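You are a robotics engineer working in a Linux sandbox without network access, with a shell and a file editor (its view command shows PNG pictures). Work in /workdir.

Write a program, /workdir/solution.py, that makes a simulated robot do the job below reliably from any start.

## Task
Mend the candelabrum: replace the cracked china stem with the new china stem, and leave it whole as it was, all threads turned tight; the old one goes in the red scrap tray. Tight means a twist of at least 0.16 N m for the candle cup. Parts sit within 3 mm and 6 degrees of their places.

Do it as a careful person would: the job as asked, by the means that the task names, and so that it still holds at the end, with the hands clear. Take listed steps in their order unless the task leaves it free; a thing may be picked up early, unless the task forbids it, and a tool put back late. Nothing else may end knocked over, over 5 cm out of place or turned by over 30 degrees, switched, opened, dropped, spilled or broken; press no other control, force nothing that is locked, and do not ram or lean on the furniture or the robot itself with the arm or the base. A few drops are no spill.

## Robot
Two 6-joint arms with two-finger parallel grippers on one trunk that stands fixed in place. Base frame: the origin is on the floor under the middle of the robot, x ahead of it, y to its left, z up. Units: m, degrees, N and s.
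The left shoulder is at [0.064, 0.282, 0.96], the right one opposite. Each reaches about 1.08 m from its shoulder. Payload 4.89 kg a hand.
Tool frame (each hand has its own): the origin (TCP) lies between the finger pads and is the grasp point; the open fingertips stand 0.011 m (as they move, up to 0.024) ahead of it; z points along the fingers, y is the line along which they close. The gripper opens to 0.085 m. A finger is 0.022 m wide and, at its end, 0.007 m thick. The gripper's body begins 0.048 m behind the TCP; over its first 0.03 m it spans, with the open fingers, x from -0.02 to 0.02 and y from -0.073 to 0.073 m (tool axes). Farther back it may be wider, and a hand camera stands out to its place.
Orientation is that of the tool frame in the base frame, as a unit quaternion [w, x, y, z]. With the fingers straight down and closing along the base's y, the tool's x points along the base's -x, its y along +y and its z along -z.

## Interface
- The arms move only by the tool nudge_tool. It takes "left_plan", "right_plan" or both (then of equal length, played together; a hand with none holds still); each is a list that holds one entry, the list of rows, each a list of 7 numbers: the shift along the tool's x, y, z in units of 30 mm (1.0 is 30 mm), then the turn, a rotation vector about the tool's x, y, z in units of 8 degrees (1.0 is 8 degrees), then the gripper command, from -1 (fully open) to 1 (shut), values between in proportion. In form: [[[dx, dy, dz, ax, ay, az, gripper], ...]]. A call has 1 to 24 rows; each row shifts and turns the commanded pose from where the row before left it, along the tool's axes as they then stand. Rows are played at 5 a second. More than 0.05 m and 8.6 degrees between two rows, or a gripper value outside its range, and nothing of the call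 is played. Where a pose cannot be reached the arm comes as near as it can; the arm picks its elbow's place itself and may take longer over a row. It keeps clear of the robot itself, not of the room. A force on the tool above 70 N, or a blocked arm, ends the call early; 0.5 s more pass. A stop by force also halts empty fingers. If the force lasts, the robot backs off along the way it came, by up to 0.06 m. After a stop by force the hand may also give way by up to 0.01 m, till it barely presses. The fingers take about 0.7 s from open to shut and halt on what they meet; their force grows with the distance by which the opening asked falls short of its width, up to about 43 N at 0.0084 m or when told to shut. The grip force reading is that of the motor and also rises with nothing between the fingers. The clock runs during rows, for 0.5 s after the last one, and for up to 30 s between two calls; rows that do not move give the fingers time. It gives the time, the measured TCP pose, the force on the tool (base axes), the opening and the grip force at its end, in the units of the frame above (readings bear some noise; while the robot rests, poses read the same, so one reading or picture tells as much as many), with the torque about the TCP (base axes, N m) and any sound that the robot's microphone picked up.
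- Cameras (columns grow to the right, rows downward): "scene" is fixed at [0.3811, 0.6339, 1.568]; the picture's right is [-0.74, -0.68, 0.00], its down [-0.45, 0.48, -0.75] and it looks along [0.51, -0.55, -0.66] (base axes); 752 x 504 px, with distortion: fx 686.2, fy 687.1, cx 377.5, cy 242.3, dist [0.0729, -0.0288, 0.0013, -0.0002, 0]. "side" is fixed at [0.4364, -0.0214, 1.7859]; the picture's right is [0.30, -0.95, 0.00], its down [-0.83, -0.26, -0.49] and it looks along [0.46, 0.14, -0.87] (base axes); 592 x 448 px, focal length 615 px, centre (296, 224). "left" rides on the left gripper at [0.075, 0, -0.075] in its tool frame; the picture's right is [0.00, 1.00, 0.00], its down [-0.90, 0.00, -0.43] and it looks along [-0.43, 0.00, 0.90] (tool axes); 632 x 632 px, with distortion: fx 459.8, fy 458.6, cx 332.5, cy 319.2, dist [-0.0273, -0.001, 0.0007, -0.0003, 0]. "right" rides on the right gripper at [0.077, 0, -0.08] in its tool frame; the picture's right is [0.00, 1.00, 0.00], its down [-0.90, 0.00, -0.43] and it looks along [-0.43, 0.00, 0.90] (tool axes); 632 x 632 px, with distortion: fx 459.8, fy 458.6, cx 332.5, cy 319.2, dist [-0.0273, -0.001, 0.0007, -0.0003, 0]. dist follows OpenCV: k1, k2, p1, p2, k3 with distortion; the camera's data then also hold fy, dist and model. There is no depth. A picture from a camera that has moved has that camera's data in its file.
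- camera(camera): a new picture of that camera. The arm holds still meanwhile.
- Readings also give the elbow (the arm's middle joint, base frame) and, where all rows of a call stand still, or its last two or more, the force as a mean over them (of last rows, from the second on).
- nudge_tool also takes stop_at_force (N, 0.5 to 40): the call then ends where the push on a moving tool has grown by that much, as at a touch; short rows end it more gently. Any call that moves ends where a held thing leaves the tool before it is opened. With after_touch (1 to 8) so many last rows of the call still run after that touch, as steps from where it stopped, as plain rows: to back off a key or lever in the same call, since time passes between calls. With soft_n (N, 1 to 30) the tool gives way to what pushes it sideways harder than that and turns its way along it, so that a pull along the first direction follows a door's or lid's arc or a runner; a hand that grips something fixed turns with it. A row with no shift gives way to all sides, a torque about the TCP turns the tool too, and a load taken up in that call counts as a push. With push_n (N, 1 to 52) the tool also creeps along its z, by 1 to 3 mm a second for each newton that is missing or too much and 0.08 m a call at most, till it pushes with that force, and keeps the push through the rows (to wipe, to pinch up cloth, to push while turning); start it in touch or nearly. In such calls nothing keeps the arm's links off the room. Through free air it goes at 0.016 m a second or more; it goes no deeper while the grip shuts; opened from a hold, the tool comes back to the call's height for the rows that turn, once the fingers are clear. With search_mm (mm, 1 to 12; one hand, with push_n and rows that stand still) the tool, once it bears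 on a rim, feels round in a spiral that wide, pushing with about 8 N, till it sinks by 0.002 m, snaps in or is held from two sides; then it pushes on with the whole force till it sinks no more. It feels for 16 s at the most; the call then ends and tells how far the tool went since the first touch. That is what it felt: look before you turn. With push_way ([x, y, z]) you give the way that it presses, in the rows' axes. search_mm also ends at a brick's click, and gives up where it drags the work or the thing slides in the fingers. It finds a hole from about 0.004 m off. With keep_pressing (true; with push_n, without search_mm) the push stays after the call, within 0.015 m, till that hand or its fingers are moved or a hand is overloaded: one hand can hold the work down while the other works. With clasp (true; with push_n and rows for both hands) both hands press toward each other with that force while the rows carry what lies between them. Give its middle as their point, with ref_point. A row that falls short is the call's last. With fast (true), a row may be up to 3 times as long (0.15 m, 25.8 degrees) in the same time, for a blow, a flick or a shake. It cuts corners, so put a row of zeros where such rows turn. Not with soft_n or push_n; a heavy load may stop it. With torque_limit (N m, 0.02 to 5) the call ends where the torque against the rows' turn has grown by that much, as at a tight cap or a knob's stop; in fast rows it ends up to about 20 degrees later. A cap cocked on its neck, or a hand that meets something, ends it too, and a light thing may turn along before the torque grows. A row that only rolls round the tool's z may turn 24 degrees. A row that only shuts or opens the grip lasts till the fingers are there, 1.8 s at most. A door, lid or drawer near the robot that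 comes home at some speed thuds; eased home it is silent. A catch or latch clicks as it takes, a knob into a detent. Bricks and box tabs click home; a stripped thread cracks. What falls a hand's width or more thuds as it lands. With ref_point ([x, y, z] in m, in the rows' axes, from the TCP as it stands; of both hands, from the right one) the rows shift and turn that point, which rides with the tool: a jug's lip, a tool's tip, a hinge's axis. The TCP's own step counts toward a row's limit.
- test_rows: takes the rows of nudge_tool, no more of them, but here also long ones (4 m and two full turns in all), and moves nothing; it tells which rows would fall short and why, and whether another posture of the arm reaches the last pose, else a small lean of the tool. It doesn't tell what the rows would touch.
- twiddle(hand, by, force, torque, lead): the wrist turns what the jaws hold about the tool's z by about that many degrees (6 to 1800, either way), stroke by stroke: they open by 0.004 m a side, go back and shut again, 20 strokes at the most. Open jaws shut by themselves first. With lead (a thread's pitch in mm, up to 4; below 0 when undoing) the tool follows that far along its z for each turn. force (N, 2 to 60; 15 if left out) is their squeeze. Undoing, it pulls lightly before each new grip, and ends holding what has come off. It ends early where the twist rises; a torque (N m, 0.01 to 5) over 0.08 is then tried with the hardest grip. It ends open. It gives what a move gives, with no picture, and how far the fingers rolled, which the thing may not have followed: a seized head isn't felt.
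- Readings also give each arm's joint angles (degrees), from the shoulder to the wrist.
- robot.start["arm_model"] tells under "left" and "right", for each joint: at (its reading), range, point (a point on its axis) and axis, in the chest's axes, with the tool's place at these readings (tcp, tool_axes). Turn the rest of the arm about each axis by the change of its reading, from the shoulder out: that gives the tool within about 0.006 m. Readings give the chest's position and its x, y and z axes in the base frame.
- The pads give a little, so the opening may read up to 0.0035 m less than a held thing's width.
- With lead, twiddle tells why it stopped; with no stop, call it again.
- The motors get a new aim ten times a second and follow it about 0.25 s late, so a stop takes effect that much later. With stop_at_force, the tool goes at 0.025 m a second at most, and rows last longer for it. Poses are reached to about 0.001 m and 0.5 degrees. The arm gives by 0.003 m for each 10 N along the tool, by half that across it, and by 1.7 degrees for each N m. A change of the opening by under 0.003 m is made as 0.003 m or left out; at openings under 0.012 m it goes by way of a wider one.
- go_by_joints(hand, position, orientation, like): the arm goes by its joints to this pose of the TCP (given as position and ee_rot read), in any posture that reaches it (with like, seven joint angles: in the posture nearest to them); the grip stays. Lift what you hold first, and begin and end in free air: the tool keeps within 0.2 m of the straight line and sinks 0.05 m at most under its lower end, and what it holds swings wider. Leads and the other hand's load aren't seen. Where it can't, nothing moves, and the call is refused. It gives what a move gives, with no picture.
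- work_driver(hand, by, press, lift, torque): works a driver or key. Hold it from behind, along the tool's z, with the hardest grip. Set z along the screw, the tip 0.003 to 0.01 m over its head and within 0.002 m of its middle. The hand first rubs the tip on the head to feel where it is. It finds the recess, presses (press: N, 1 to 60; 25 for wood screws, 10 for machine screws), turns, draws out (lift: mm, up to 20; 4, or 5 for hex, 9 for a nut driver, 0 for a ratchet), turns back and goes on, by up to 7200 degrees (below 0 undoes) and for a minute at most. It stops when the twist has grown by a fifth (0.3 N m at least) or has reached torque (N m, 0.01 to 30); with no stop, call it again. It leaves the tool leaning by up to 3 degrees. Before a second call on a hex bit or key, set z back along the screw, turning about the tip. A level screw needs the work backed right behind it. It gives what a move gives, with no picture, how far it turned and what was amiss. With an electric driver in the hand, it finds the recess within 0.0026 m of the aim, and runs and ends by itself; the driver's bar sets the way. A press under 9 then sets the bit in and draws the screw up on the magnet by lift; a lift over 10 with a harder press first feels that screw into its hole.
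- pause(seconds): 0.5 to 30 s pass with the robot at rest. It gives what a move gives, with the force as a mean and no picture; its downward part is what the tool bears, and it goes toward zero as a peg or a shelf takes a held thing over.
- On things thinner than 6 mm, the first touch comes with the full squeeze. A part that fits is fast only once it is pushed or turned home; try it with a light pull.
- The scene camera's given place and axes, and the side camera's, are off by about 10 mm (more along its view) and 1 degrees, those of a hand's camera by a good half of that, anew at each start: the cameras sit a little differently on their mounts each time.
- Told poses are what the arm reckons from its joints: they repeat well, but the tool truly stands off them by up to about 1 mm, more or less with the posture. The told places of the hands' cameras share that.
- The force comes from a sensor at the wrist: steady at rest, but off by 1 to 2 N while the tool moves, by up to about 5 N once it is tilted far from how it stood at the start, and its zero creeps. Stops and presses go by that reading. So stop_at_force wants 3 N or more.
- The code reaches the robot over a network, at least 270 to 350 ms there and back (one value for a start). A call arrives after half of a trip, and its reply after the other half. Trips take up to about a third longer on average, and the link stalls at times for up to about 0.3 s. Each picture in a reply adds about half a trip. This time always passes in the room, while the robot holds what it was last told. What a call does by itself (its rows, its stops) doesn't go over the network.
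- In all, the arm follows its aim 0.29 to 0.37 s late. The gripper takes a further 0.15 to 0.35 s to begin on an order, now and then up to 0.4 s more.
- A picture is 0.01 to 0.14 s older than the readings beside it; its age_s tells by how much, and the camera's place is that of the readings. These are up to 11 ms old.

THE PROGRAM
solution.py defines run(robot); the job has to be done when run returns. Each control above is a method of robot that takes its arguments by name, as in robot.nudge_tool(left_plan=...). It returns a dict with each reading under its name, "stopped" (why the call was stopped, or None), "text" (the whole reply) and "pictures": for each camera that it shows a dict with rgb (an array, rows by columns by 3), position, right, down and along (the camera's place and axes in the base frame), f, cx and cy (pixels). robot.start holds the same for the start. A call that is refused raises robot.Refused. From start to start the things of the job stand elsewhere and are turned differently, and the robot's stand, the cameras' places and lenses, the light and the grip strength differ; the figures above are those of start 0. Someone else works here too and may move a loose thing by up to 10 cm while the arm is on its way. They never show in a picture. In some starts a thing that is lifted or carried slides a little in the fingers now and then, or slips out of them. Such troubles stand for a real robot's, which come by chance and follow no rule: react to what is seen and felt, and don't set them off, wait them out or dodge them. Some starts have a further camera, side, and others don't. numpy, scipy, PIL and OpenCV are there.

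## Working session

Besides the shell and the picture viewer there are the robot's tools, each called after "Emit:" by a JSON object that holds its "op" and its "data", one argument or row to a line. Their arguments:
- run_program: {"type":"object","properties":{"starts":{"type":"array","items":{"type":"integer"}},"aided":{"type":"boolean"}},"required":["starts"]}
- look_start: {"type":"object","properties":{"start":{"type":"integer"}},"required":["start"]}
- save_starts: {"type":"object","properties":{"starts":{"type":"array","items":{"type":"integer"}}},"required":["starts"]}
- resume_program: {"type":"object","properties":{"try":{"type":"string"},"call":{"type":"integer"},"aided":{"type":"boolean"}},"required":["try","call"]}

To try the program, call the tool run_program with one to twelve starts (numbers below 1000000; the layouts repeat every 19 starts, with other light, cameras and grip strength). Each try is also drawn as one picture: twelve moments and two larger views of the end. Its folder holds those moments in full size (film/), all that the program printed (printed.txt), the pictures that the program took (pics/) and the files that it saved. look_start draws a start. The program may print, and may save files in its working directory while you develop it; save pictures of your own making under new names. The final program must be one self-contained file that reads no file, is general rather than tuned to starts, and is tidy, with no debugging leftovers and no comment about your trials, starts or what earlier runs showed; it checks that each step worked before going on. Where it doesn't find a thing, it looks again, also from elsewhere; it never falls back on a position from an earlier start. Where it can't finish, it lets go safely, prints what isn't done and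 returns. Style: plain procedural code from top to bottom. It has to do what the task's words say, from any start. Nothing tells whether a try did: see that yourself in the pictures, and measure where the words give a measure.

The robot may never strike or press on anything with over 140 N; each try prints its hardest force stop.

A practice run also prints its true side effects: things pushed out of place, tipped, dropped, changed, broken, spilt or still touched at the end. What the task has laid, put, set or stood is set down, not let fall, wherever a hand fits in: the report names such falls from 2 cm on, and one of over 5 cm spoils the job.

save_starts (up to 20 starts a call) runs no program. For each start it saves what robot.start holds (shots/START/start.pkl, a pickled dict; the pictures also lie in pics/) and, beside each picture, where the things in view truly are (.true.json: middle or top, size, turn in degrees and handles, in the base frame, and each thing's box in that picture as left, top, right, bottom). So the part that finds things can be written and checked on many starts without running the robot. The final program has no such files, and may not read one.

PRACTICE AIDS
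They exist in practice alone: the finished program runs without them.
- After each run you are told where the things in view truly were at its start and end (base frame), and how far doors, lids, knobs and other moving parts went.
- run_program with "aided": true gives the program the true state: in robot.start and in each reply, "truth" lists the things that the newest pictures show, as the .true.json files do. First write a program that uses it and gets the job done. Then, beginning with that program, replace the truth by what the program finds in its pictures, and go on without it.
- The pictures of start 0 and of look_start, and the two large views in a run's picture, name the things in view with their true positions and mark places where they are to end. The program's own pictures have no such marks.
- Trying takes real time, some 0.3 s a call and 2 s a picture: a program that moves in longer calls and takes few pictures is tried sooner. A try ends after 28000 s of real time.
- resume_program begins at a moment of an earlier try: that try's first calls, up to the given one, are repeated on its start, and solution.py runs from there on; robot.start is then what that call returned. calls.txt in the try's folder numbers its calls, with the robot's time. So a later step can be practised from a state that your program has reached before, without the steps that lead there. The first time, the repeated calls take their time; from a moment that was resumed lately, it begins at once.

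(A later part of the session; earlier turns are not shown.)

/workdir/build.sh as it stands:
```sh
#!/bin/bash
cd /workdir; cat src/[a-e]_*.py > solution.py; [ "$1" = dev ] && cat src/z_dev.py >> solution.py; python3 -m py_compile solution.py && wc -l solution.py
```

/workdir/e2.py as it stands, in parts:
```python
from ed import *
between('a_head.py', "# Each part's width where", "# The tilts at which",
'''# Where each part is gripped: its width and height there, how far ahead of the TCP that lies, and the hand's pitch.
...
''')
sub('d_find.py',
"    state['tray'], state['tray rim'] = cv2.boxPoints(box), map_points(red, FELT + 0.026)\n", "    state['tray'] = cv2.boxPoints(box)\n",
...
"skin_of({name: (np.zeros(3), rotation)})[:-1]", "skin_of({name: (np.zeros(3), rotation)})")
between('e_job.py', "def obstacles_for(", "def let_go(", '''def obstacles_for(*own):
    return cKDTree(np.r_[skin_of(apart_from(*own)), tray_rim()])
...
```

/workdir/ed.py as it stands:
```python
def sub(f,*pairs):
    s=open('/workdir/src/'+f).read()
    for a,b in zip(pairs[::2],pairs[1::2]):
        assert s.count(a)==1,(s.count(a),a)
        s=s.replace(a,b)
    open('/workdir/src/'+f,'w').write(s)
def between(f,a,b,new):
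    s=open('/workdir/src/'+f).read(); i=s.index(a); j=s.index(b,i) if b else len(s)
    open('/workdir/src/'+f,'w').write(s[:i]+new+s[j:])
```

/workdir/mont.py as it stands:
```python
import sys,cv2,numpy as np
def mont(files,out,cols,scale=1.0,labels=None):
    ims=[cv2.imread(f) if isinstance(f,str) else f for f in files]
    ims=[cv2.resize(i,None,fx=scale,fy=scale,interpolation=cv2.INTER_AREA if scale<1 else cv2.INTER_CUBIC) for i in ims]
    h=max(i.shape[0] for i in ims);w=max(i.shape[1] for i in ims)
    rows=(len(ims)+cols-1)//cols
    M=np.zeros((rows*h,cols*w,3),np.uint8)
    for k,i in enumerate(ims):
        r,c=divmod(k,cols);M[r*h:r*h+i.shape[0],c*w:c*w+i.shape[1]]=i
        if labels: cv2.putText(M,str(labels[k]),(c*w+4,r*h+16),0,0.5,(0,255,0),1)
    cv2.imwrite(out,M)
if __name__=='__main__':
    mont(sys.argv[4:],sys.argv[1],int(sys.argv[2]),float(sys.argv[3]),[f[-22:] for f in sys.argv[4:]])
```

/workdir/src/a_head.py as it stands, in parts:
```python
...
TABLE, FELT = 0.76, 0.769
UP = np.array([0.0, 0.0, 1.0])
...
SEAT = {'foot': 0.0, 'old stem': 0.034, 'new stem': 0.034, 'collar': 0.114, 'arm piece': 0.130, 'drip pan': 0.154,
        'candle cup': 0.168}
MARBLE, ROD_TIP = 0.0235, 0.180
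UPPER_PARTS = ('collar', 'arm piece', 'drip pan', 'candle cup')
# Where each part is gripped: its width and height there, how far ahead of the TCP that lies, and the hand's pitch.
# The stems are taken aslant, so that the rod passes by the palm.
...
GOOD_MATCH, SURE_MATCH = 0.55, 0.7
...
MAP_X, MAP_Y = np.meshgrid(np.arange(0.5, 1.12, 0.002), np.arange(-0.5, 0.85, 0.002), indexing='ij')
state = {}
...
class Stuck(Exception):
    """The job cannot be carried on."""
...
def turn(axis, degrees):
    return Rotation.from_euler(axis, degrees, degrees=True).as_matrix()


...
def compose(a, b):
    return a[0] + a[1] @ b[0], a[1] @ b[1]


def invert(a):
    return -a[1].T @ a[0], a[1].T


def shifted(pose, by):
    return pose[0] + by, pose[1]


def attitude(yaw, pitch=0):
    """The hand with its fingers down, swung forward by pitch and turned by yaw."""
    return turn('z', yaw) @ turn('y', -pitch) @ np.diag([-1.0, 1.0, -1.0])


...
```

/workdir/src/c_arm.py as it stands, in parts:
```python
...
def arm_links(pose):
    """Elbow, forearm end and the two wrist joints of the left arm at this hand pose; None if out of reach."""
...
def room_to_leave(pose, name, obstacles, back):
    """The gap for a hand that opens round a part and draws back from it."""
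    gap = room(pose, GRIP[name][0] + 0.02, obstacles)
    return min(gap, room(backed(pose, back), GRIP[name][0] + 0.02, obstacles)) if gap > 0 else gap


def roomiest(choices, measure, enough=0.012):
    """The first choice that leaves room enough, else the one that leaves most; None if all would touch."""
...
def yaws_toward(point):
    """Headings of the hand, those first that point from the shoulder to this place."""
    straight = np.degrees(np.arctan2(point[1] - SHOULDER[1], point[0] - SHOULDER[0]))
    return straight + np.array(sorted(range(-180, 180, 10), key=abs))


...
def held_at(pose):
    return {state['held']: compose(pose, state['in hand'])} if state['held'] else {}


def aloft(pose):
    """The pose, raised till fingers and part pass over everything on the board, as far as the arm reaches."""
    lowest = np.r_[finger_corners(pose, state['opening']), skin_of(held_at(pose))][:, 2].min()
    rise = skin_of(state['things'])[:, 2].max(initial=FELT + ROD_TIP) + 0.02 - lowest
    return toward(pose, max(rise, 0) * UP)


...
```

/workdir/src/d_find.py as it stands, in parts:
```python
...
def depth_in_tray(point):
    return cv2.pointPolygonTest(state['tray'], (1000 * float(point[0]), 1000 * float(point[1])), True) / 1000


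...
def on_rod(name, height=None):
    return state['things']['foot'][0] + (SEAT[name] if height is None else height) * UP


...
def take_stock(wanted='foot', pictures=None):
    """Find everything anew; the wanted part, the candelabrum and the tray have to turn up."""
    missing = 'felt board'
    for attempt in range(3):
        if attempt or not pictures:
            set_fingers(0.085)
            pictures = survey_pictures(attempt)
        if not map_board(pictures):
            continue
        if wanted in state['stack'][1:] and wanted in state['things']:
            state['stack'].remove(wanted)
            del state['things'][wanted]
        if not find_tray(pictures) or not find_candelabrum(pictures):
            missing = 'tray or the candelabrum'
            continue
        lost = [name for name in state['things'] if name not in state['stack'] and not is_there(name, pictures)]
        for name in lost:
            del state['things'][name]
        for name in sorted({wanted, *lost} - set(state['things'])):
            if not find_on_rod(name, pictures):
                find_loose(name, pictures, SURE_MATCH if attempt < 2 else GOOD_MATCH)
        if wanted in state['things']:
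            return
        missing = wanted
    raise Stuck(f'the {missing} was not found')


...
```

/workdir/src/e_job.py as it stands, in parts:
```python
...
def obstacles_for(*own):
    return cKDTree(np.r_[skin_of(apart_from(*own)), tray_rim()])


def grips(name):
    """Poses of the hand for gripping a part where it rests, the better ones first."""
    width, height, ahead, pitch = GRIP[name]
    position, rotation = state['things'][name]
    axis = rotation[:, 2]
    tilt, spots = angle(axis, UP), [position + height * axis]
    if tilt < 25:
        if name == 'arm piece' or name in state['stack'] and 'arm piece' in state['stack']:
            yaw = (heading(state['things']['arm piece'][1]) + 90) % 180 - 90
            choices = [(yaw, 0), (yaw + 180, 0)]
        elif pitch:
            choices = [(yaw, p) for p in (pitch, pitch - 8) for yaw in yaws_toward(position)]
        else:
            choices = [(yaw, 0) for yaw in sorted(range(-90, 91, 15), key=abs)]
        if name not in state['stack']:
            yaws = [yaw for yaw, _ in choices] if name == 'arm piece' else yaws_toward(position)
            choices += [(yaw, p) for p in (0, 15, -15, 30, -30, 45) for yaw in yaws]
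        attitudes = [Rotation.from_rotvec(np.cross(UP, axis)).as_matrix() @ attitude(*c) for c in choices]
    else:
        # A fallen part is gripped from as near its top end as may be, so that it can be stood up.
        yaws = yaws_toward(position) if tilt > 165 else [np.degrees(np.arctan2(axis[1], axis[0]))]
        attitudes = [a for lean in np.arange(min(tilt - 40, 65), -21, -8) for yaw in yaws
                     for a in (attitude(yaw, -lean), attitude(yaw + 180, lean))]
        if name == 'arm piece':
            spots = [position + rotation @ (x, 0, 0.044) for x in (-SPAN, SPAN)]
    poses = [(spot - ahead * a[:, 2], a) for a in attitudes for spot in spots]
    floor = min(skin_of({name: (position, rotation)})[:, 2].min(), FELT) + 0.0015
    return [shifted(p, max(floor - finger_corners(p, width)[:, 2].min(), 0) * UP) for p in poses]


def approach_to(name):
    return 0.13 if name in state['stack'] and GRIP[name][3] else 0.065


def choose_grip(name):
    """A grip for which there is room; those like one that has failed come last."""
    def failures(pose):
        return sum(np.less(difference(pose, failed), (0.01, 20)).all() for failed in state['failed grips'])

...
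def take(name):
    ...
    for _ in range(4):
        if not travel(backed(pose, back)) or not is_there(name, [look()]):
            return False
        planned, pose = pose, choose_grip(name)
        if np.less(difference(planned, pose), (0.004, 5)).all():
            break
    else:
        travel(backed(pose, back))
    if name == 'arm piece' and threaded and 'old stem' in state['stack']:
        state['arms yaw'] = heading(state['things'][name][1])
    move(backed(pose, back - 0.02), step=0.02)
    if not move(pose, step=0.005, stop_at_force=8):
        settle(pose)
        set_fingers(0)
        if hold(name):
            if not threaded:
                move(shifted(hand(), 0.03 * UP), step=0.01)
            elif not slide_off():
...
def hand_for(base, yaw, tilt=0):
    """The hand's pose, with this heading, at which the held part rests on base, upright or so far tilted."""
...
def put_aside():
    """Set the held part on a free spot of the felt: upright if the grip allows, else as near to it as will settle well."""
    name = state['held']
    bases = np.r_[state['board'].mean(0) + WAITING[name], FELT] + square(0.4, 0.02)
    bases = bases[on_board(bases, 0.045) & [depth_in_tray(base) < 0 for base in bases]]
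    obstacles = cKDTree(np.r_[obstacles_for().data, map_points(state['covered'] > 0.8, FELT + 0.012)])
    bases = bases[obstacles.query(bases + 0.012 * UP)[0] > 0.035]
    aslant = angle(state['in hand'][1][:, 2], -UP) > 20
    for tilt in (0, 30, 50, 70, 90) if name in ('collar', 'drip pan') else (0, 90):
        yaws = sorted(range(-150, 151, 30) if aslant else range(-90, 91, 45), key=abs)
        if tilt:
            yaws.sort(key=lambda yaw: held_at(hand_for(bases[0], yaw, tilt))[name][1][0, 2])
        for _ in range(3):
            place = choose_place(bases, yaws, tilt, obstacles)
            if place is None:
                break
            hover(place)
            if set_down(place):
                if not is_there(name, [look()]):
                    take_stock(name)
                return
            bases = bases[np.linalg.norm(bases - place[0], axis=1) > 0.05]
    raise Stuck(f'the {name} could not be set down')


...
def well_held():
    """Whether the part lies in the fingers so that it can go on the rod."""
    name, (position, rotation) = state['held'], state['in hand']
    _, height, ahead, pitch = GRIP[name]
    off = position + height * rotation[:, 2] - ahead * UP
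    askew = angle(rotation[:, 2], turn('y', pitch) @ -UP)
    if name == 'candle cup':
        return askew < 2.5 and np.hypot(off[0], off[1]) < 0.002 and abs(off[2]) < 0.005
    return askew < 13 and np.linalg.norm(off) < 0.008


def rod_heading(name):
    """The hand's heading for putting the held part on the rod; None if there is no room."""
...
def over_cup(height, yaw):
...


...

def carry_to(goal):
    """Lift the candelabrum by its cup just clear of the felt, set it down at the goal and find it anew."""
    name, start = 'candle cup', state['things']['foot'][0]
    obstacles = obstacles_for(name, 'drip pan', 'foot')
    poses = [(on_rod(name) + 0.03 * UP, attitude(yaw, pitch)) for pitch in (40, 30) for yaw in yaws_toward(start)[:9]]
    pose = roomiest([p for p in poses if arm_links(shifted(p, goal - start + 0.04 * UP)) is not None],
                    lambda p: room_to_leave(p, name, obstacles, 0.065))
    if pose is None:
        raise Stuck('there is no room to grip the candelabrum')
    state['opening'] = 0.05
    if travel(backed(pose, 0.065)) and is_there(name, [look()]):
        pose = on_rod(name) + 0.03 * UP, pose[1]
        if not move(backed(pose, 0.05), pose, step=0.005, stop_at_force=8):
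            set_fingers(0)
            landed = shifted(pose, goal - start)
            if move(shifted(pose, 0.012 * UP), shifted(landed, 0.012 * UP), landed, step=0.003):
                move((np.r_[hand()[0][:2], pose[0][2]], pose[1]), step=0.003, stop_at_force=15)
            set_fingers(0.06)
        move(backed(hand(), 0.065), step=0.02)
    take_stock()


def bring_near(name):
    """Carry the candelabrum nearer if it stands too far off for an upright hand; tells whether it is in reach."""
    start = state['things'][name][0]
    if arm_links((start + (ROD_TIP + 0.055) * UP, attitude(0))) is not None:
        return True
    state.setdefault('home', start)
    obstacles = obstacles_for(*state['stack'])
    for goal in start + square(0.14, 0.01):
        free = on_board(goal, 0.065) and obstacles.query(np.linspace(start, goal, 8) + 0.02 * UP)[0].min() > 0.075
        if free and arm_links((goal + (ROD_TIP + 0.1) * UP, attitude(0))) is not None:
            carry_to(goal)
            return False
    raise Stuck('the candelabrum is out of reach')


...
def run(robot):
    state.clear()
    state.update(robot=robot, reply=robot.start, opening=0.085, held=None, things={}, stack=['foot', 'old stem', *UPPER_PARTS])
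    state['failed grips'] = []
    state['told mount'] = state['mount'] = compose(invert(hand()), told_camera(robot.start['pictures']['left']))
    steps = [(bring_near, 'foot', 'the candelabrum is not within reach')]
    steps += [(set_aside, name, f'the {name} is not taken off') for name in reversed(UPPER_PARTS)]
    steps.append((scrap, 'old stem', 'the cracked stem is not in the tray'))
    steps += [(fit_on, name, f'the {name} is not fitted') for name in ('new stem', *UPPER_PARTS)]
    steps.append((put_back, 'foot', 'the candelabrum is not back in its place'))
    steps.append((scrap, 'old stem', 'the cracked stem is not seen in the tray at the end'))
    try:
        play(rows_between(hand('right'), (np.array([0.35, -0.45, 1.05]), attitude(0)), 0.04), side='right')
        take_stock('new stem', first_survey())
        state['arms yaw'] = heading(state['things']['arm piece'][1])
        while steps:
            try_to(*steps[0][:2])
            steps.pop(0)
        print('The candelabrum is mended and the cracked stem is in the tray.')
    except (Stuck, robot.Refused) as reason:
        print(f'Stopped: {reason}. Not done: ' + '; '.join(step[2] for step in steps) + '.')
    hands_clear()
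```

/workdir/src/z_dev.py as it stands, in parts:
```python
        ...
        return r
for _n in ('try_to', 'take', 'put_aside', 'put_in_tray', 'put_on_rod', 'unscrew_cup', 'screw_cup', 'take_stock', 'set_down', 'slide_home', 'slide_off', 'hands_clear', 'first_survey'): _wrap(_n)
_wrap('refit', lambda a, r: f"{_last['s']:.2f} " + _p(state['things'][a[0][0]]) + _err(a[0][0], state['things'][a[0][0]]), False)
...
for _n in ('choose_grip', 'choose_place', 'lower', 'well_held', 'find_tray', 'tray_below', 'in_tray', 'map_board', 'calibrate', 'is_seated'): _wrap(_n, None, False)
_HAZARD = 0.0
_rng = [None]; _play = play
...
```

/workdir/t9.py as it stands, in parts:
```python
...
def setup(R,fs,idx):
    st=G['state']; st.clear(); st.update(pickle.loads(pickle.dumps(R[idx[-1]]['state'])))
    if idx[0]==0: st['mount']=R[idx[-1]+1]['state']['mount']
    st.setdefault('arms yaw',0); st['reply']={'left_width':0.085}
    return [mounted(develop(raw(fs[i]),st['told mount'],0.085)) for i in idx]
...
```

```bash
cd /workdir && python3 - <<'E'
from ed import *
sub('e_job.py','(ROD_TIP + 0.055)','(ROD_TIP + 0.065)')
E
cat > t17.py <<'E'
"""planner on synthetic layouts"""
from off import *
import off,collections
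G=vars(off); rng=np.random.default_rng(int(sys.argv[1])); N=int(sys.argv[2]); stats=collections.Counter()
class Placed(Exception): pass
def hov(place): raise Placed(place)
G['hover']=hov
def grab(n,log):
    p=choose_grip(n); own=state['stack'] if n in state['stack'] else [n]
    g=room_to_leave(p,n,obstacles_for(*own),approach_to(n))
    state['held'],state['in hand']=n,compose(invert(p),state['things'].pop(n))
    if n in state['stack']:
        state['stack'].remove(n); state['opening']=0; top=held_at(aloft(p))[n][0][2]-FELT-ROD_TIP
        if top<0.008: log.append(f'{n} lift {top*1e3:.0f}')
    if g<0.008: log.append(f'{n} grip gap {g*1e3:.0f}')
    if not well_held(): log.append(f'{n} aslant')
def put(fn,log):
    n=state['held']
    try: fn()
    except Placed as e: place=e.args[0]
    if place[2]: log.append(f'{n} tilted')
    state['things'].update(held_at(hand_for(*place))); state['held']=None; return place
for it in range(N):
    c=np.array([rng.uniform(0.71,0.89),rng.uniform(0.08,0.31)]); foot=np.r_[c+rng.uniform(-1,1,2)*[0.065,0.035],FELT]
    tray=c+[rng.uniform(-0.035,0.035),rng.uniform(-0.335,-0.27)]
    state.clear(); state.update(board=np.array([c-[0.12,0.41],c+[0.12,0.41]]),held=None,opening=0.05,stack=['foot','old stem',*UPPER_PARTS],covered=0*MAP_X)
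    state['failed grips']=[]; state['tray']=cv2.boxPoints((tuple(tray*1000),(127,155),rng.uniform(-15,15))); yaw=rng.uniform(-90,90); state['arms yaw']=yaw
    while True:
        ns=np.r_[c+[rng.uniform(-0.09,0.09),rng.uniform(-0.27,0.13)],FELT]
        if np.linalg.norm(ns-foot)>0.105 and depth_in_tray(ns)<-0.035: break
    state['things']={n:(foot+SEAT[n]*UP,turn('z',yaw)) for n in state['stack']}; state['things']['new stem']=ns,np.eye(3); log=[]
    try:
        def ct(goal,start=foot):
            obstacles = obstacles_for('candle cup', 'drip pan', 'foot')
            poses = [(on_rod('candle cup') + 0.03 * UP, attitude(y, pitch)) for pitch in (40, 30) for y in yaws_toward(start)[:9]]
            if roomiest([p for p in poses if arm_links(shifted(p, goal - start + 0.04 * UP)) is not None], lambda p: room_to_leave(p, 'candle cup', obstacles, 0.065)) is None: raise Stuck('no carry grip')
            for n in state['stack']: state['things'][n]=shifted(state['things'][n],goal-start)
            stats['carried']+=1
        G['carry_to']=ct; bring_near('foot')
        for n in reversed(UPPER_PARTS):
            if n=='candle cup':
                p=over_cup(SEAT[n],-135); state['held'],state['in hand']=n,compose(invert(p),state['things'].pop(n)); state['stack'].remove(n)
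            else: grab(n,log)
            put(put_aside,log)
        grab('old stem',log); pl=put(put_in_tray,log)
        if depth_in_tray(pl[0])<0: log.append('not in tray')
        for n in ('new stem',*UPPER_PARTS):
            grab(n,log); y=rod_heading(n)
            if y is None: raise Stuck(f'no rod heading {n}')
            if arm_links(hand_for(on_rod(n,ROD_TIP+0.01),y)) is None: log.append(f'{n} entry reach')
            state['things'].update(held_at(hand_for(on_rod(n),y))); state['held']=None; state['stack'].append(n)
    except Stuck as e: log.append('STUCK '+str(e))
    stats['bad' if log else 'ok']+=1
    if log: print(c.round(2),foot[:2].round(2),round(yaw),'new',ns[:2].round(2),'tray',tray.round(2),log,flush=True)
print(stats)
E
(timeout 570 python3 t17.py 1 150 > /tmp/a.txt 2>&1 & timeout 570 python3 t17.py 2 150 > /tmp/b.txt 2>&1; wait); cat /tmp/a.txt /tmp/b.txt | sed 's/  */ /g' | head -60
```

```text
Counter({'ok': 150, 'carried': 9})
[0.88 0.11] [0.9 0.1] 8 new [ 0.97 -0.11] tray [ 0.9 -0.22] ['STUCK there is no room to grip the new stem']
Counter({'ok': 149, 'carried': 15, 'bad': 1})
```

```bash
cd /workdir && python3 - <<'E'
from ed import *
sub('e_job.py','(0, 15, -15, 30, -30, 45)','(0, 15, -15, 30, -30, 45, 60)')
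sub('z_dev.py',"'hands_clear', 'first_survey'","'hands_clear', 'first_survey', 'carry_to'")
E
./build.sh dev && sed -i 's/^_HAZARD = 0.0/_HAZARD = 0.005/; s/(ROD_TIP + 0.065)/(ROD_TIP + 0.19)/; s/(ROD_TIP + 0.1) \* UP/(ROD_TIP + 0.26) * UP/' solution.py && grep -n "ROD_TIP + 0.19\|ROD_TIP + 0.26\|^_HAZARD" solution.py; (python3 t9.py first runs/015_start{21,33,37,31} | sed 's/  */ /g' | grep -v "grip\|Trace\|File\|\^\|try\|Key")
```

```text
1469 solution.py
1273:    if arm_links((start + (ROD_TIP + 0.19) * UP, attitude(0))) is not None:
1279:        if free and arm_links((goal + (ROD_TIP + 0.26) * UP, attitude(0))) is not None:
1451:_HAZARD = 0.005
015_start21 new stem 15
 59 spots 20s 0.72 | 0.29 | 0.30
 err [ 0.6 0.3 -1.5] tilt 0 0 
Traceback (most recent call last):
  File "/workdir/t9.py", line 44, in <module>
    try: g=choose_grip(name); print('   grip',(g[0]*1e3).round(),round(heading(g[1])),round(angle(g[1][:,2],-UP)),'gap',round(room_to_leave(g,name,obstacles_for(*G['state']['stack']) if name in G['state']['stack'] else obstacles_for(name),0.065)*1e3))
           ~~~~~~~~~~~^^^^^^
  File "<string>", line 938, in choose_grip
  File "<string>", line 935, in failures
KeyError: 'failed grips'
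```

```bash
cd /workdir && sed -i "s/st.setdefault('arms yaw',0);/st.setdefault('arms yaw',0); st.setdefault('failed grips',[]);/" t9.py && (timeout 570 python3 t9.py first runs/015_* > /tmp/a.txt 2>&1 & timeout 570 python3 t9.py first runs/019_* > /tmp/b.txt 2>&1; wait); cat /tmp/a.txt /tmp/b.txt | sed 's/  */ /g' | grep -v grip | paste - - - | cut -c1-120
```

```text
015_start19 new stem 15	 39 spots 17s 0.80 | 0.29 | 0.27	 err [ 0.6 0.3 -0.3] tilt 0 0 
015_start21 new stem 15	 59 spots 20s 0.72 | 0.29 | 0.30	 err [ 0.6 0.3 -1.5] tilt 0 0 
015_start26 new stem 15	 50 spots 19s 0.83 | 0.24 | 0.31	 err [0.1 0.3 0.2] tilt 0 0 
015_start27 new stem 15	 67 spots 24s 0.80 | 0.25 | 0.35	 err [ 0.2 1.4 -0.1] tilt 0 0 
015_start28 new stem 15	 58 spots 22s 0.82 | 0.32 | 0.33	 err [-1.9 0.7 0.9] tilt 0 0 
015_start29 new stem 15	 56 spots 21s 0.81 | 0.28 | 0.29	 err [-0.8 1.1 -0.3] tilt 0 0 
015_start31 new stem 15	 26 spots 14s 0.81 | 0.32 | 0.31	 err [-0.7 0.4 -0.5] tilt 0 0 
015_start33 new stem 15	 60 spots 23s 0.78 | 0.29 | 0.26	 err [-0.6 0.6 -0.3] tilt 0 0 
015_start35 new stem 15	 31 spots 13s 0.84 | 0.25 | 0.33	 err [-0.8 -0.2 -0.2] tilt 0 0 
015_start37 new stem 15	 59 spots 19s 0.80 | 0.30 | 0.29	 err [-0. 0.8 0.1] tilt 0 0 
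019_start38 new stem 15	 45 spots 20s 0.78 | 0.30 | 0.27	 err [-1.3 -0.2 -0.4] tilt 0 0 
019_start39 new stem 15	 56 spots 23s 0.82 | 0.27 | 0.28	 err [-0.6 0.7 -0.6] tilt 0 0 
019_start40 new stem 15	 73 spots 24s 0.81 | 0.33 | 0.27	 err [-0.1 -1. -0.5] tilt 0 0 
019_start41 new stem 15	 45 spots 19s 0.87 | 0.23 | 0.32	 err [ 0.9 0. -0.2] tilt 0 0 
019_start42 new stem 15	 47 spots 19s 0.72 | 0.34 | 0.30	 err [-0.7 -1.4 -0.3] tilt 0 0 
019_start43 new stem 15	 61 spots 23s 0.76 | 0.26 | 0.30	 err [ 0.4 0.8 -0.2] tilt 0 0 
019_start45 new stem 15	 56 spots 23s 0.82 | 0.28 | 0.29	 err [ 0.7 0.7 -0.2] tilt 0 0 
019_start47 new stem 15	 53 spots 17s 0.76 | 0.33 | 0.33	 err [0.3 1.8 0.3] tilt 0 0 
019_start49 new stem 15	 49 spots 16s 0.86 | 0.31 | 0.30	 err [-1.6 0.5 0.3] tilt 0 0 
019_start50 new stem 15	 24 spots 11s 0.82 | 0.33 | 0.32	 err [0.3 0.5 0. ] tilt 0 0 
```

```bash
cd /workdir && python3 - <<'E'
from ed import *
sub('d_find.py',"SURE_MATCH if attempt < 2 else GOOD_MATCH","SURE_MATCH if name in PLAIN_PARTS and attempt < 2 else GOOD_MATCH")
sub('a_head.py',"# Where each part is gripped","# These show so few edges that other things may resemble them.\nPLAIN_PARTS = ('collar', 'drip pan', 'candle cup')\n# Where each part is gripped")
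E
./build.sh dev && sed -i 's/^_HAZARD = 0.0/_HAZARD = 0.005/; s/(ROD_TIP + 0.065)/(ROD_TIP + 0.19)/; s/(ROD_TIP + 0.1) \* UP/(ROD_TIP + 0.26) * UP/' solution.py
```

```text
1471 solution.py
```

Emit:
{"op": "run_program", "data": {
  "starts": [69,57,67,71,63,75,58,60,62,65],
  "aided": true
}}

```text
start 69: the program ran to its end; ended at 1042 s after 443 calls; force stops 0; side effects: none; picture: runs/020_start69/film.png
truly, at the start (base frame, m): marble foot middle [0.877, 0.117, 0.859], turned -101.0 degrees; new china stem middle [0.763, 0.114, 0.809], turned -52.0 degrees; brass collar middle [0.877, 0.117, 0.891], turned -101.0 degrees; brass arm piece middle [0.877, 0.117, 0.927], turned -101.0 degrees; drip pan middle [0.877, 0.117, 0.93], turned -101.0 degrees; candle cup middle [0.877, 0.117, 0.958], turned -101.0 degrees; cracked china stem middle [0.877, 0.117, 0.843], turned -101.0 degrees; red scrap tray top [0.831, -0.108, 0.773], turned 62.0 degrees
truly, at the end (base frame, m): marble foot middle [0.88, 0.118, 0.859], turned -98.0 degrees; new china stem middle [0.881, 0.118, 0.843], turned -37.0 degrees; brass collar middle [0.881, 0.118, 0.891], turned 102.0 degrees; brass arm piece middle [0.88, 0.119, 0.927], turned -98.0 degrees; drip pan middle [0.881, 0.119, 0.93], turned -98.0 degrees; candle cup middle [0.88, 0.118, 0.958], turned 147.0 degrees; cracked china stem middle [0.831, -0.108, 0.813], turned -115.0 degrees; red scrap tray top [0.831, -0.108, 0.773], turned 62.0 degrees
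truly, parts that move: ticket press lever turns from 0 (shut) to 45 (open) degrees: -0 at the start, -0 to -0 on the way, -0 at the end; price dial turns from -100 (shut) to 100 (open) degrees: -100 at the start, -100 to -100 on the way, -100 at the end; jewelry bath switch turns from 0 (shut) to 50 (open) degrees: -0 at the start, -0 to -0 on the way, -0 at the end; jewelry bath lid turns from 0 (shut) to 105 (open) degrees: -0 at the start, -0 to -0 on the way, -0 at the end
The collar slipped out of the fingers.
The collar slipped out of the fingers.
The candelabrum is mended and the cracked stem is in the tray.
sim 1041.9 cpu 216 MB 341 2

start 57: the program ran to its end; ended at 1279 s after 476 calls; force stops 0; side effects: cb cup on the floor; cb cup was dropped, not set down; cb collar was dropped, not set down; picture: runs/020_start57/film.png
truly, at the start (base frame, m): marble foot middle [0.857, 0.266, 0.859], turned -122.0 degrees; new china stem middle [0.844, 0.109, 0.809], turned -76.0 degrees; brass collar middle [0.857, 0.266, 0.891], turned -122.0 degrees; brass arm piece middle [0.857, 0.266, 0.927], turned -122.0 degrees; drip pan middle [0.857, 0.266, 0.93], turned -122.0 degrees; candle cup middle [0.857, 0.266, 0.958], turned -122.0 degrees; cracked china stem middle [0.857, 0.266, 0.843], turned -122.0 degrees; red scrap tray top [0.885, -0.074, 0.773], turned 142.0 degrees
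truly, at the end (base frame, m): marble foot middle [0.819, 0.375, 0.859], turned -121.0 degrees; new china stem middle [0.818, 0.376, 0.843], turned -71.0 degrees; brass collar middle [0.819, 0.375, 0.891], turned -67.0 degrees; brass arm piece middle [0.819, 0.375, 0.927], turned -122.0 degrees; drip pan middle [0.818, 0.376, 0.93], turned 70.0 degrees; candle cup middle [0.454, 0.517, 0.014], turned -121.0 degrees; cracked china stem middle [0.886, -0.074, 0.813], turned -144.0 degrees; red scrap tray top [0.885, -0.074, 0.773], turned 141.0 degrees
truly, parts that move: price dial turns from -100 (shut) to 100 (open) degrees: -100 at the start, -100 to -100 on the way, -100 at the end; ticket press lever turns from 0 (shut) to 45 (open) degrees: -0 at the start, -0 to -0 on the way, -0 at the end; jewelry bath switch turns from 0 (shut) to 50 (open) degrees: -0 at the start, -0 to -0 on the way, -0 at the end
The candle cup slipped out of the fingers.
The new stem slipped out of the fingers.
The collar slipped out of the fingers.
The collar slipped out of the fingers.
The candle cup slipped out of the fingers.
The candle cup slipped out of the fingers.
Stopped: the candle cup was not found. Not done: the candle cup is not fitted; the candelabrum is not back in its place; the cracked stem is not seen in the tray at the end.
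sim 1279.2 cpu 628 MB 342 2

start 67: the program ran to its end; ended at 59 s after 17 calls; force stops 0; side effects: none; picture: runs/020_start67/film.png
truly, at the start (base frame, m): marble foot middle [0.873, 0.296, 0.859], turned -131.0 degrees; new china stem middle [0.909, 0.096, 0.809], turned -108.0 degrees; brass collar middle [0.873, 0.296, 0.891], turned -131.0 degrees; brass arm piece middle [0.873, 0.296, 0.927], turned -131.0 degrees; drip pan middle [0.873, 0.296, 0.93], turned -131.0 degrees; candle cup middle [0.873, 0.296, 0.958], turned -131.0 degrees; cracked china stem middle [0.873, 0.296, 0.843], turned -131.0 degrees; red scrap tray top [0.9, -0.135, 0.773], turned -90.0 degrees
truly, at the end (base frame, m): marble foot middle [0.873, 0.296, 0.859], turned -131.0 degrees; new china stem middle [0.909, 0.096, 0.809], turned -108.0 degrees; brass collar middle [0.873, 0.296, 0.891], turned -131.0 degrees; brass arm piece middle [0.873, 0.296, 0.927], turned -131.0 degrees; drip pan middle [0.873, 0.296, 0.93], turned -131.0 degrees; candle cup middle [0.873, 0.296, 0.958], turned -131.0 degrees; cracked china stem middle [0.873, 0.296, 0.843], turned -131.0 degrees; red scrap tray top [0.9, -0.135, 0.773], turned -90.0 degrees
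Stopped: the candelabrum is out of reach. Not done: the candelabrum is not within reach; the candle cup is not taken off; the drip pan is not taken off; the arm piece is not taken off; the collar is not taken off; the cracked stem is not in the tray; the new stem is not fitted; the collar is not fitted; the arm piece is not fitted; the drip pan is not fitted; the candle cup is not fitted; the candelabrum is not back in its place; the cracked stem is not seen in the tray at the end.
sim 58.8 cpu 27 MB 341 2

start 71: the program ran to its end; ended at 1228 s after 531 calls; force stops 0; side effects: none; picture: runs/020_start71/film.png
truly, at the start (base frame, m): marble foot middle [0.822, 0.121, 0.859], turned -71.0 degrees; new china stem middle [0.894, -0.055, 0.809], turned 1.0 degrees; brass collar middle [0.822, 0.121, 0.891], turned -71.0 degrees; brass arm piece middle [0.822, 0.121, 0.927], turned -71.0 degrees; drip pan middle [0.822, 0.121, 0.93], turned -71.0 degrees; candle cup middle [0.822, 0.121, 0.958], turned -71.0 degrees; cracked china stem middle [0.822, 0.121, 0.843], turned -71.0 degrees; red scrap tray top [0.886, -0.191, 0.773], turned -90.0 degrees
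truly, at the end (base frame, m): marble foot middle [0.82, 0.122, 0.859], turned -72.0 degrees; new china stem middle [0.819, 0.122, 0.843], turned 12.0 degrees; brass collar middle [0.82, 0.122, 0.891], turned -69.0 degrees; brass arm piece middle [0.82, 0.122, 0.927], turned 108.0 degrees; drip pan middle [0.82, 0.121, 0.93], turned 72.0 degrees; candle cup middle [0.82, 0.122, 0.958], turned -16.0 degrees; cracked china stem middle [0.888, -0.193, 0.813], turned -95.0 degrees; red scrap tray top [0.886, -0.192, 0.773], turned -90.0 degrees
truly, parts that move: jewelry bath lid turns from 0 (shut) to 105 (open) degrees: -0 at the start, -0 to -0 on the way, -0 at the end; price dial turns from -100 (shut) to 100 (open) degrees: -100 at the start, -100 to -100 on the way, -100 at the end; jewelry bath switch turns from 0 (shut) to 50 (open) degrees: -0 at the start, -0 to -0 on the way, -0 at the end; ticket press lever turns from 0 (shut) to 45 (open) degrees: -0 at the start, -0 to -0 on the way, -0 at the end
The collar slipped out of the fingers.
The drip pan slipped out of the fingers.
The candle cup slipped out of the fingers.
The candelabrum is mended and the cracked stem is in the tray.
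sim 1227.7 cpu 189 MB 341 2

start 63: the program ran to its end; ended at 1028 s after 445 calls; force stops 0; side effects: none; picture: runs/020_start63/film.png
truly, at the start (base frame, m): marble foot middle [0.803, 0.069, 0.859], turned -47.0 degrees; new china stem middle [0.874, 0.204, 0.809], turned 47.0 degrees; brass collar middle [0.803, 0.069, 0.891], turned -47.0 degrees; brass arm piece middle [0.803, 0.069, 0.927], turned -47.0 degrees; drip pan middle [0.803, 0.069, 0.93], turned -47.0 degrees; candle cup middle [0.803, 0.069, 0.958], turned -47.0 degrees; cracked china stem middle [0.803, 0.069, 0.843], turned -47.0 degrees; red scrap tray top [0.845, -0.238, 0.773], turned -90.0 degrees
truly, at the end (base frame, m): marble foot middle [0.803, 0.066, 0.859], turned -49.0 degrees; new china stem middle [0.803, 0.065, 0.843], turned 39.0 degrees; brass collar middle [0.804, 0.065, 0.891], turned -101.0 degrees; brass arm piece middle [0.804, 0.066, 0.927], turned -49.0 degrees; drip pan middle [0.804, 0.065, 0.93], turned -49.0 degrees; candle cup middle [0.803, 0.066, 0.958], turned -167.0 degrees; cracked china stem middle [0.848, -0.241, 0.813], turned -65.0 degrees; red scrap tray top [0.845, -0.239, 0.773], turned -90.0 degrees
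truly, parts that move: ticket press lever turns from 0 (shut) to 45 (open) degrees: -0 at the start, -0 to -0 on the way, -0 at the end; jewelry bath switch turns from 0 (shut) to 50 (open) degrees: -0 at the start, -0 to -0 on the way, -0 at the end; price dial turns from -100 (shut) to 100 (open) degrees: -100 at the start, -100 to -100 on the way, -100 at the end
The arm piece slipped out of the fingers.
The collar slipped out of the fingers.
The collar slipped out of the fingers.
The collar slipped out of the fingers.
The candelabrum is mended and the cracked stem is in the tray.
sim 1028.2 cpu 96 MB 342 2

start 75: the program ran to its end; ended at 841 s after 387 calls; force stops 0; side effects: none; picture: runs/020_start75/film.png
truly, at the start (base frame, m): marble foot middle [0.856, 0.254, 0.859], turned -113.0 degrees; new china stem middle [0.838, 0.064, 0.809], turned -37.0 degrees; brass collar middle [0.856, 0.254, 0.891], turned -113.0 degrees; brass arm piece middle [0.856, 0.254, 0.927], turned -113.0 degrees; drip pan middle [0.856, 0.254, 0.93], turned -113.0 degrees; candle cup middle [0.856, 0.254, 0.958], turned -113.0 degrees; cracked china stem middle [0.856, 0.254, 0.843], turned -113.0 degrees; red scrap tray top [0.849, -0.171, 0.773], turned -89.0 degrees
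truly, at the end (base frame, m): marble foot middle [0.856, 0.255, 0.859], turned -114.0 degrees; new china stem middle [0.857, 0.255, 0.843], turned -23.0 degrees; brass collar middle [0.856, 0.254, 0.891], turned -113.0 degrees; brass arm piece middle [0.857, 0.255, 0.927], turned -115.0 degrees; drip pan middle [0.857, 0.255, 0.93], turned -126.0 degrees; candle cup middle [0.856, 0.255, 0.958], turned 123.0 degrees; cracked china stem middle [0.849, -0.172, 0.813], turned -141.0 degrees; red scrap tray top [0.849, -0.171, 0.773], turned -89.0 degrees
truly, parts that move: ticket press lever turns from 0 (shut) to 45 (open) degrees: -0 at the start, -0 to -0 on the way, -0 at the end; price dial turns from -100 (shut) to 100 (open) degrees: -100 at the start, -100 to -100 on the way, -100 at the end; bulb test key slides from 0 (shut) to 4 (open) mm: -0 at the start, -0 to -0 on the way, -0 at the end; jewelry bath switch turns from 0 (shut) to 50 (open) degrees: -0 at the start, -0 to -0 on the way, -0 at the end
The candelabrum is mended and the cracked stem is in the tray.
sim 840.8 cpu 54 MB 342 2

start 58: the program ran to its end; ended at 810 s after 364 calls; force stops 0; side effects: none; picture: runs/020_start58/film.png
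truly, at the start (base frame, m): marble foot middle [0.741, 0.326, 0.859], turned -122.0 degrees; new china stem middle [0.787, 0.13, 0.809], turned -102.0 degrees; brass collar middle [0.741, 0.326, 0.891], turned -122.0 degrees; brass arm piece middle [0.741, 0.326, 0.927], turned -122.0 degrees; drip pan middle [0.741, 0.326, 0.93], turned -122.0 degrees; candle cup middle [0.741, 0.326, 0.958], turned -122.0 degrees; cracked china stem middle [0.741, 0.326, 0.843], turned -122.0 degrees; red scrap tray top [0.789, -0.045, 0.773], turned -90.0 degrees
truly, at the end (base frame, m): marble foot middle [0.742, 0.326, 0.859], turned -122.0 degrees; new china stem middle [0.741, 0.326, 0.843], turned -88.0 degrees; brass collar middle [0.743, 0.326, 0.891], turned -113.0 degrees; brass arm piece middle [0.742, 0.325, 0.927], turned -120.0 degrees; drip pan middle [0.742, 0.325, 0.93], turned -37.0 degrees; candle cup middle [0.742, 0.326, 0.958], turned 119.0 degrees; cracked china stem middle [0.79, -0.047, 0.813], turned -146.0 degrees; red scrap tray top [0.789, -0.045, 0.773], turned -90.0 degrees; blue felt board middle [0.763, 0.29, 0.773], turned -90.0 degrees
truly, parts that move: jewelry bath switch turns from 0 (shut) to 50 (open) degrees: -0 at the start, -0 to -0 on the way, -0 at the end; price dial turns from -100 (shut) to 100 (open) degrees: -100 at the start, -100 to -100 on the way, -100 at the end; jewelry bath lid turns from 0 (shut) to 105 (open) degrees: -0 at the start, -0 to -0 on the way, -0 at the end; ticket press lever turns from 0 (shut) to 45 (open) degrees: -0 at the start, -0 to -0 on the way, -0 at the end
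The drip pan slipped out of the fingers.
The candelabrum is mended and the cracked stem is in the tray.
sim 809.8 cpu 58 MB 341 2

start 60: the program ran to its end; ended at 1057 s after 451 calls; force stops 0; side effects: none; picture: runs/020_start60/film.png
truly, at the start (base frame, m): marble foot middle [0.71, 0.176, 0.859], turned -65.0 degrees; new china stem middle [0.673, -0.019, 0.809], turned 70.0 degrees; brass collar middle [0.71, 0.176, 0.891], turned -65.0 degrees; brass arm piece middle [0.71, 0.176, 0.927], turned -65.0 degrees; drip pan middle [0.71, 0.176, 0.93], turned -65.0 degrees; candle cup middle [0.71, 0.176, 0.958], turned -65.0 degrees; cracked china stem middle [0.71, 0.176, 0.843], turned -65.0 degrees; red scrap tray top [0.75, -0.135, 0.773], turned -90.0 degrees; blue felt board middle [0.725, 0.2, 0.773], turned -90.0 degrees
truly, at the end (base frame, m): marble foot middle [0.709, 0.175, 0.859], turned -66.0 degrees; new china stem middle [0.71, 0.176, 0.843], turned 75.0 degrees; brass collar middle [0.71, 0.175, 0.891], turned -69.0 degrees; brass arm piece middle [0.71, 0.175, 0.927], turned -66.0 degrees; drip pan middle [0.71, 0.175, 0.93], turned -66.0 degrees; candle cup middle [0.709, 0.175, 0.958], turned -36.0 degrees; cracked china stem middle [0.751, -0.136, 0.813], turned -73.0 degrees; red scrap tray top [0.75, -0.135, 0.773], turned -90.0 degrees; blue felt board middle [0.725, 0.2, 0.773], turned -90.0 degrees
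truly, parts that move: ticket press lever turns from 0 (shut) to 45 (open) degrees: -0 at the start, -0 to -0 on the way, -0 at the end; jewelry bath switch turns from 0 (shut) to 50 (open) degrees: -0 at the start, -0 to -0 on the way, -0 at the end; price dial turns from -100 (shut) to 100 (open) degrees: -100 at the start, -100 to -100 on the way, -100 at the end
The candle cup slipped out of the fingers.
The candelabrum is mended and the cracked stem is in the tray.
sim 1056.8 cpu 91 MB 343 2

start 62: the program ran to its end; ended at 781 s after 351 calls; force stops 0; side effects: none; picture: runs/020_start62/film.png
truly, at the start (base frame, m): marble foot middle [0.672, 0.121, 0.859], turned -75.0 degrees; new china stem middle [0.802, -0.027, 0.809], turned -172.0 degrees; brass collar middle [0.672, 0.121, 0.891], turned -75.0 degrees; brass arm piece middle [0.672, 0.121, 0.927], turned -75.0 degrees; drip pan middle [0.672, 0.121, 0.93], turned -75.0 degrees; candle cup middle [0.672, 0.121, 0.958], turned -75.0 degrees; cracked china stem middle [0.672, 0.121, 0.843], turned -75.0 degrees; red scrap tray top [0.75, -0.235, 0.773], turned -90.0 degrees; red scrap tray middle [0.75, -0.235, 0.782], turned -90.0 degrees; blue felt board middle [0.725, 0.1, 0.773], turned -90.0 degrees
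truly, at the end (base frame, m): marble foot middle [0.672, 0.123, 0.859], turned -76.0 degrees; new china stem middle [0.671, 0.123, 0.843], turned -108.0 degrees; brass collar middle [0.672, 0.123, 0.891], turned -68.0 degrees; brass arm piece middle [0.672, 0.124, 0.927], turned -76.0 degrees; drip pan middle [0.672, 0.123, 0.93], turned -76.0 degrees; candle cup middle [0.672, 0.123, 0.958], turned 163.0 degrees; cracked china stem middle [0.751, -0.234, 0.813], turned -92.0 degrees; red scrap tray top [0.75, -0.235, 0.773], turned -90.0 degrees
truly, parts that move: jewelry bath switch turns from 0 (shut) to 50 (open) degrees: -0 at the start, -0 to -0 on the way, -0 at the end; ticket press lever turns from 0 (shut) to 45 (open) degrees: -0 at the start, -0 to -0 on the way, -0 at the end; price dial turns from -100 (shut) to 100 (open) degrees: -100 at the start, -100 to -100 on the way, -100 at the end
The candelabrum is mended and the cracked stem is in the tray.
sim 781.1 cpu 50 MB 341 2

start 65: the program ran to its end; ended at 789 s after 342 calls; force stops 0; side effects: none; picture: runs/020_start65/film.png
truly, at the start (base frame, m): marble foot middle [0.814, 0.259, 0.859], turned -128.0 degrees; new china stem middle [0.747, 0.056, 0.809], turned -30.0 degrees; brass collar middle [0.814, 0.259, 0.891], turned -128.0 degrees; brass arm piece middle [0.814, 0.259, 0.927], turned -128.0 degrees; drip pan middle [0.814, 0.259, 0.93], turned -128.0 degrees; candle cup middle [0.814, 0.259, 0.958], turned -128.0 degrees; cracked china stem middle [0.814, 0.259, 0.843], turned -128.0 degrees; red scrap tray top [0.886, -0.14, 0.773], turned -91.0 degrees
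truly, at the end (base frame, m): marble foot middle [0.814, 0.26, 0.859], turned -128.0 degrees; new china stem middle [0.814, 0.259, 0.843], turned -15.0 degrees; brass collar middle [0.814, 0.259, 0.891], turned -143.0 degrees; brass arm piece middle [0.814, 0.26, 0.927], turned -128.0 degrees; drip pan middle [0.814, 0.26, 0.93], turned -128.0 degrees; candle cup middle [0.814, 0.26, 0.958], turned 101.0 degrees; cracked china stem middle [0.887, -0.142, 0.813], turned -149.0 degrees; red scrap tray top [0.886, -0.14, 0.773], turned -91.0 degrees
truly, parts that move: price dial turns from -100 (shut) to 100 (open) degrees: -100 at the start, -100 to -100 on the way, -100 at the end; ticket press lever turns from 0 (shut) to 45 (open) degrees: -0 at the start, -0 to -0 on the way, -0 at the end; jewelry bath switch turns from 0 (shut) to 50 (open) degrees: -0 at the start, -0 to -0 on the way, -0 at the end
The candelabrum is mended and the cracked stem is in the tray.
sim 788.6 cpu 56 MB 341 2
```

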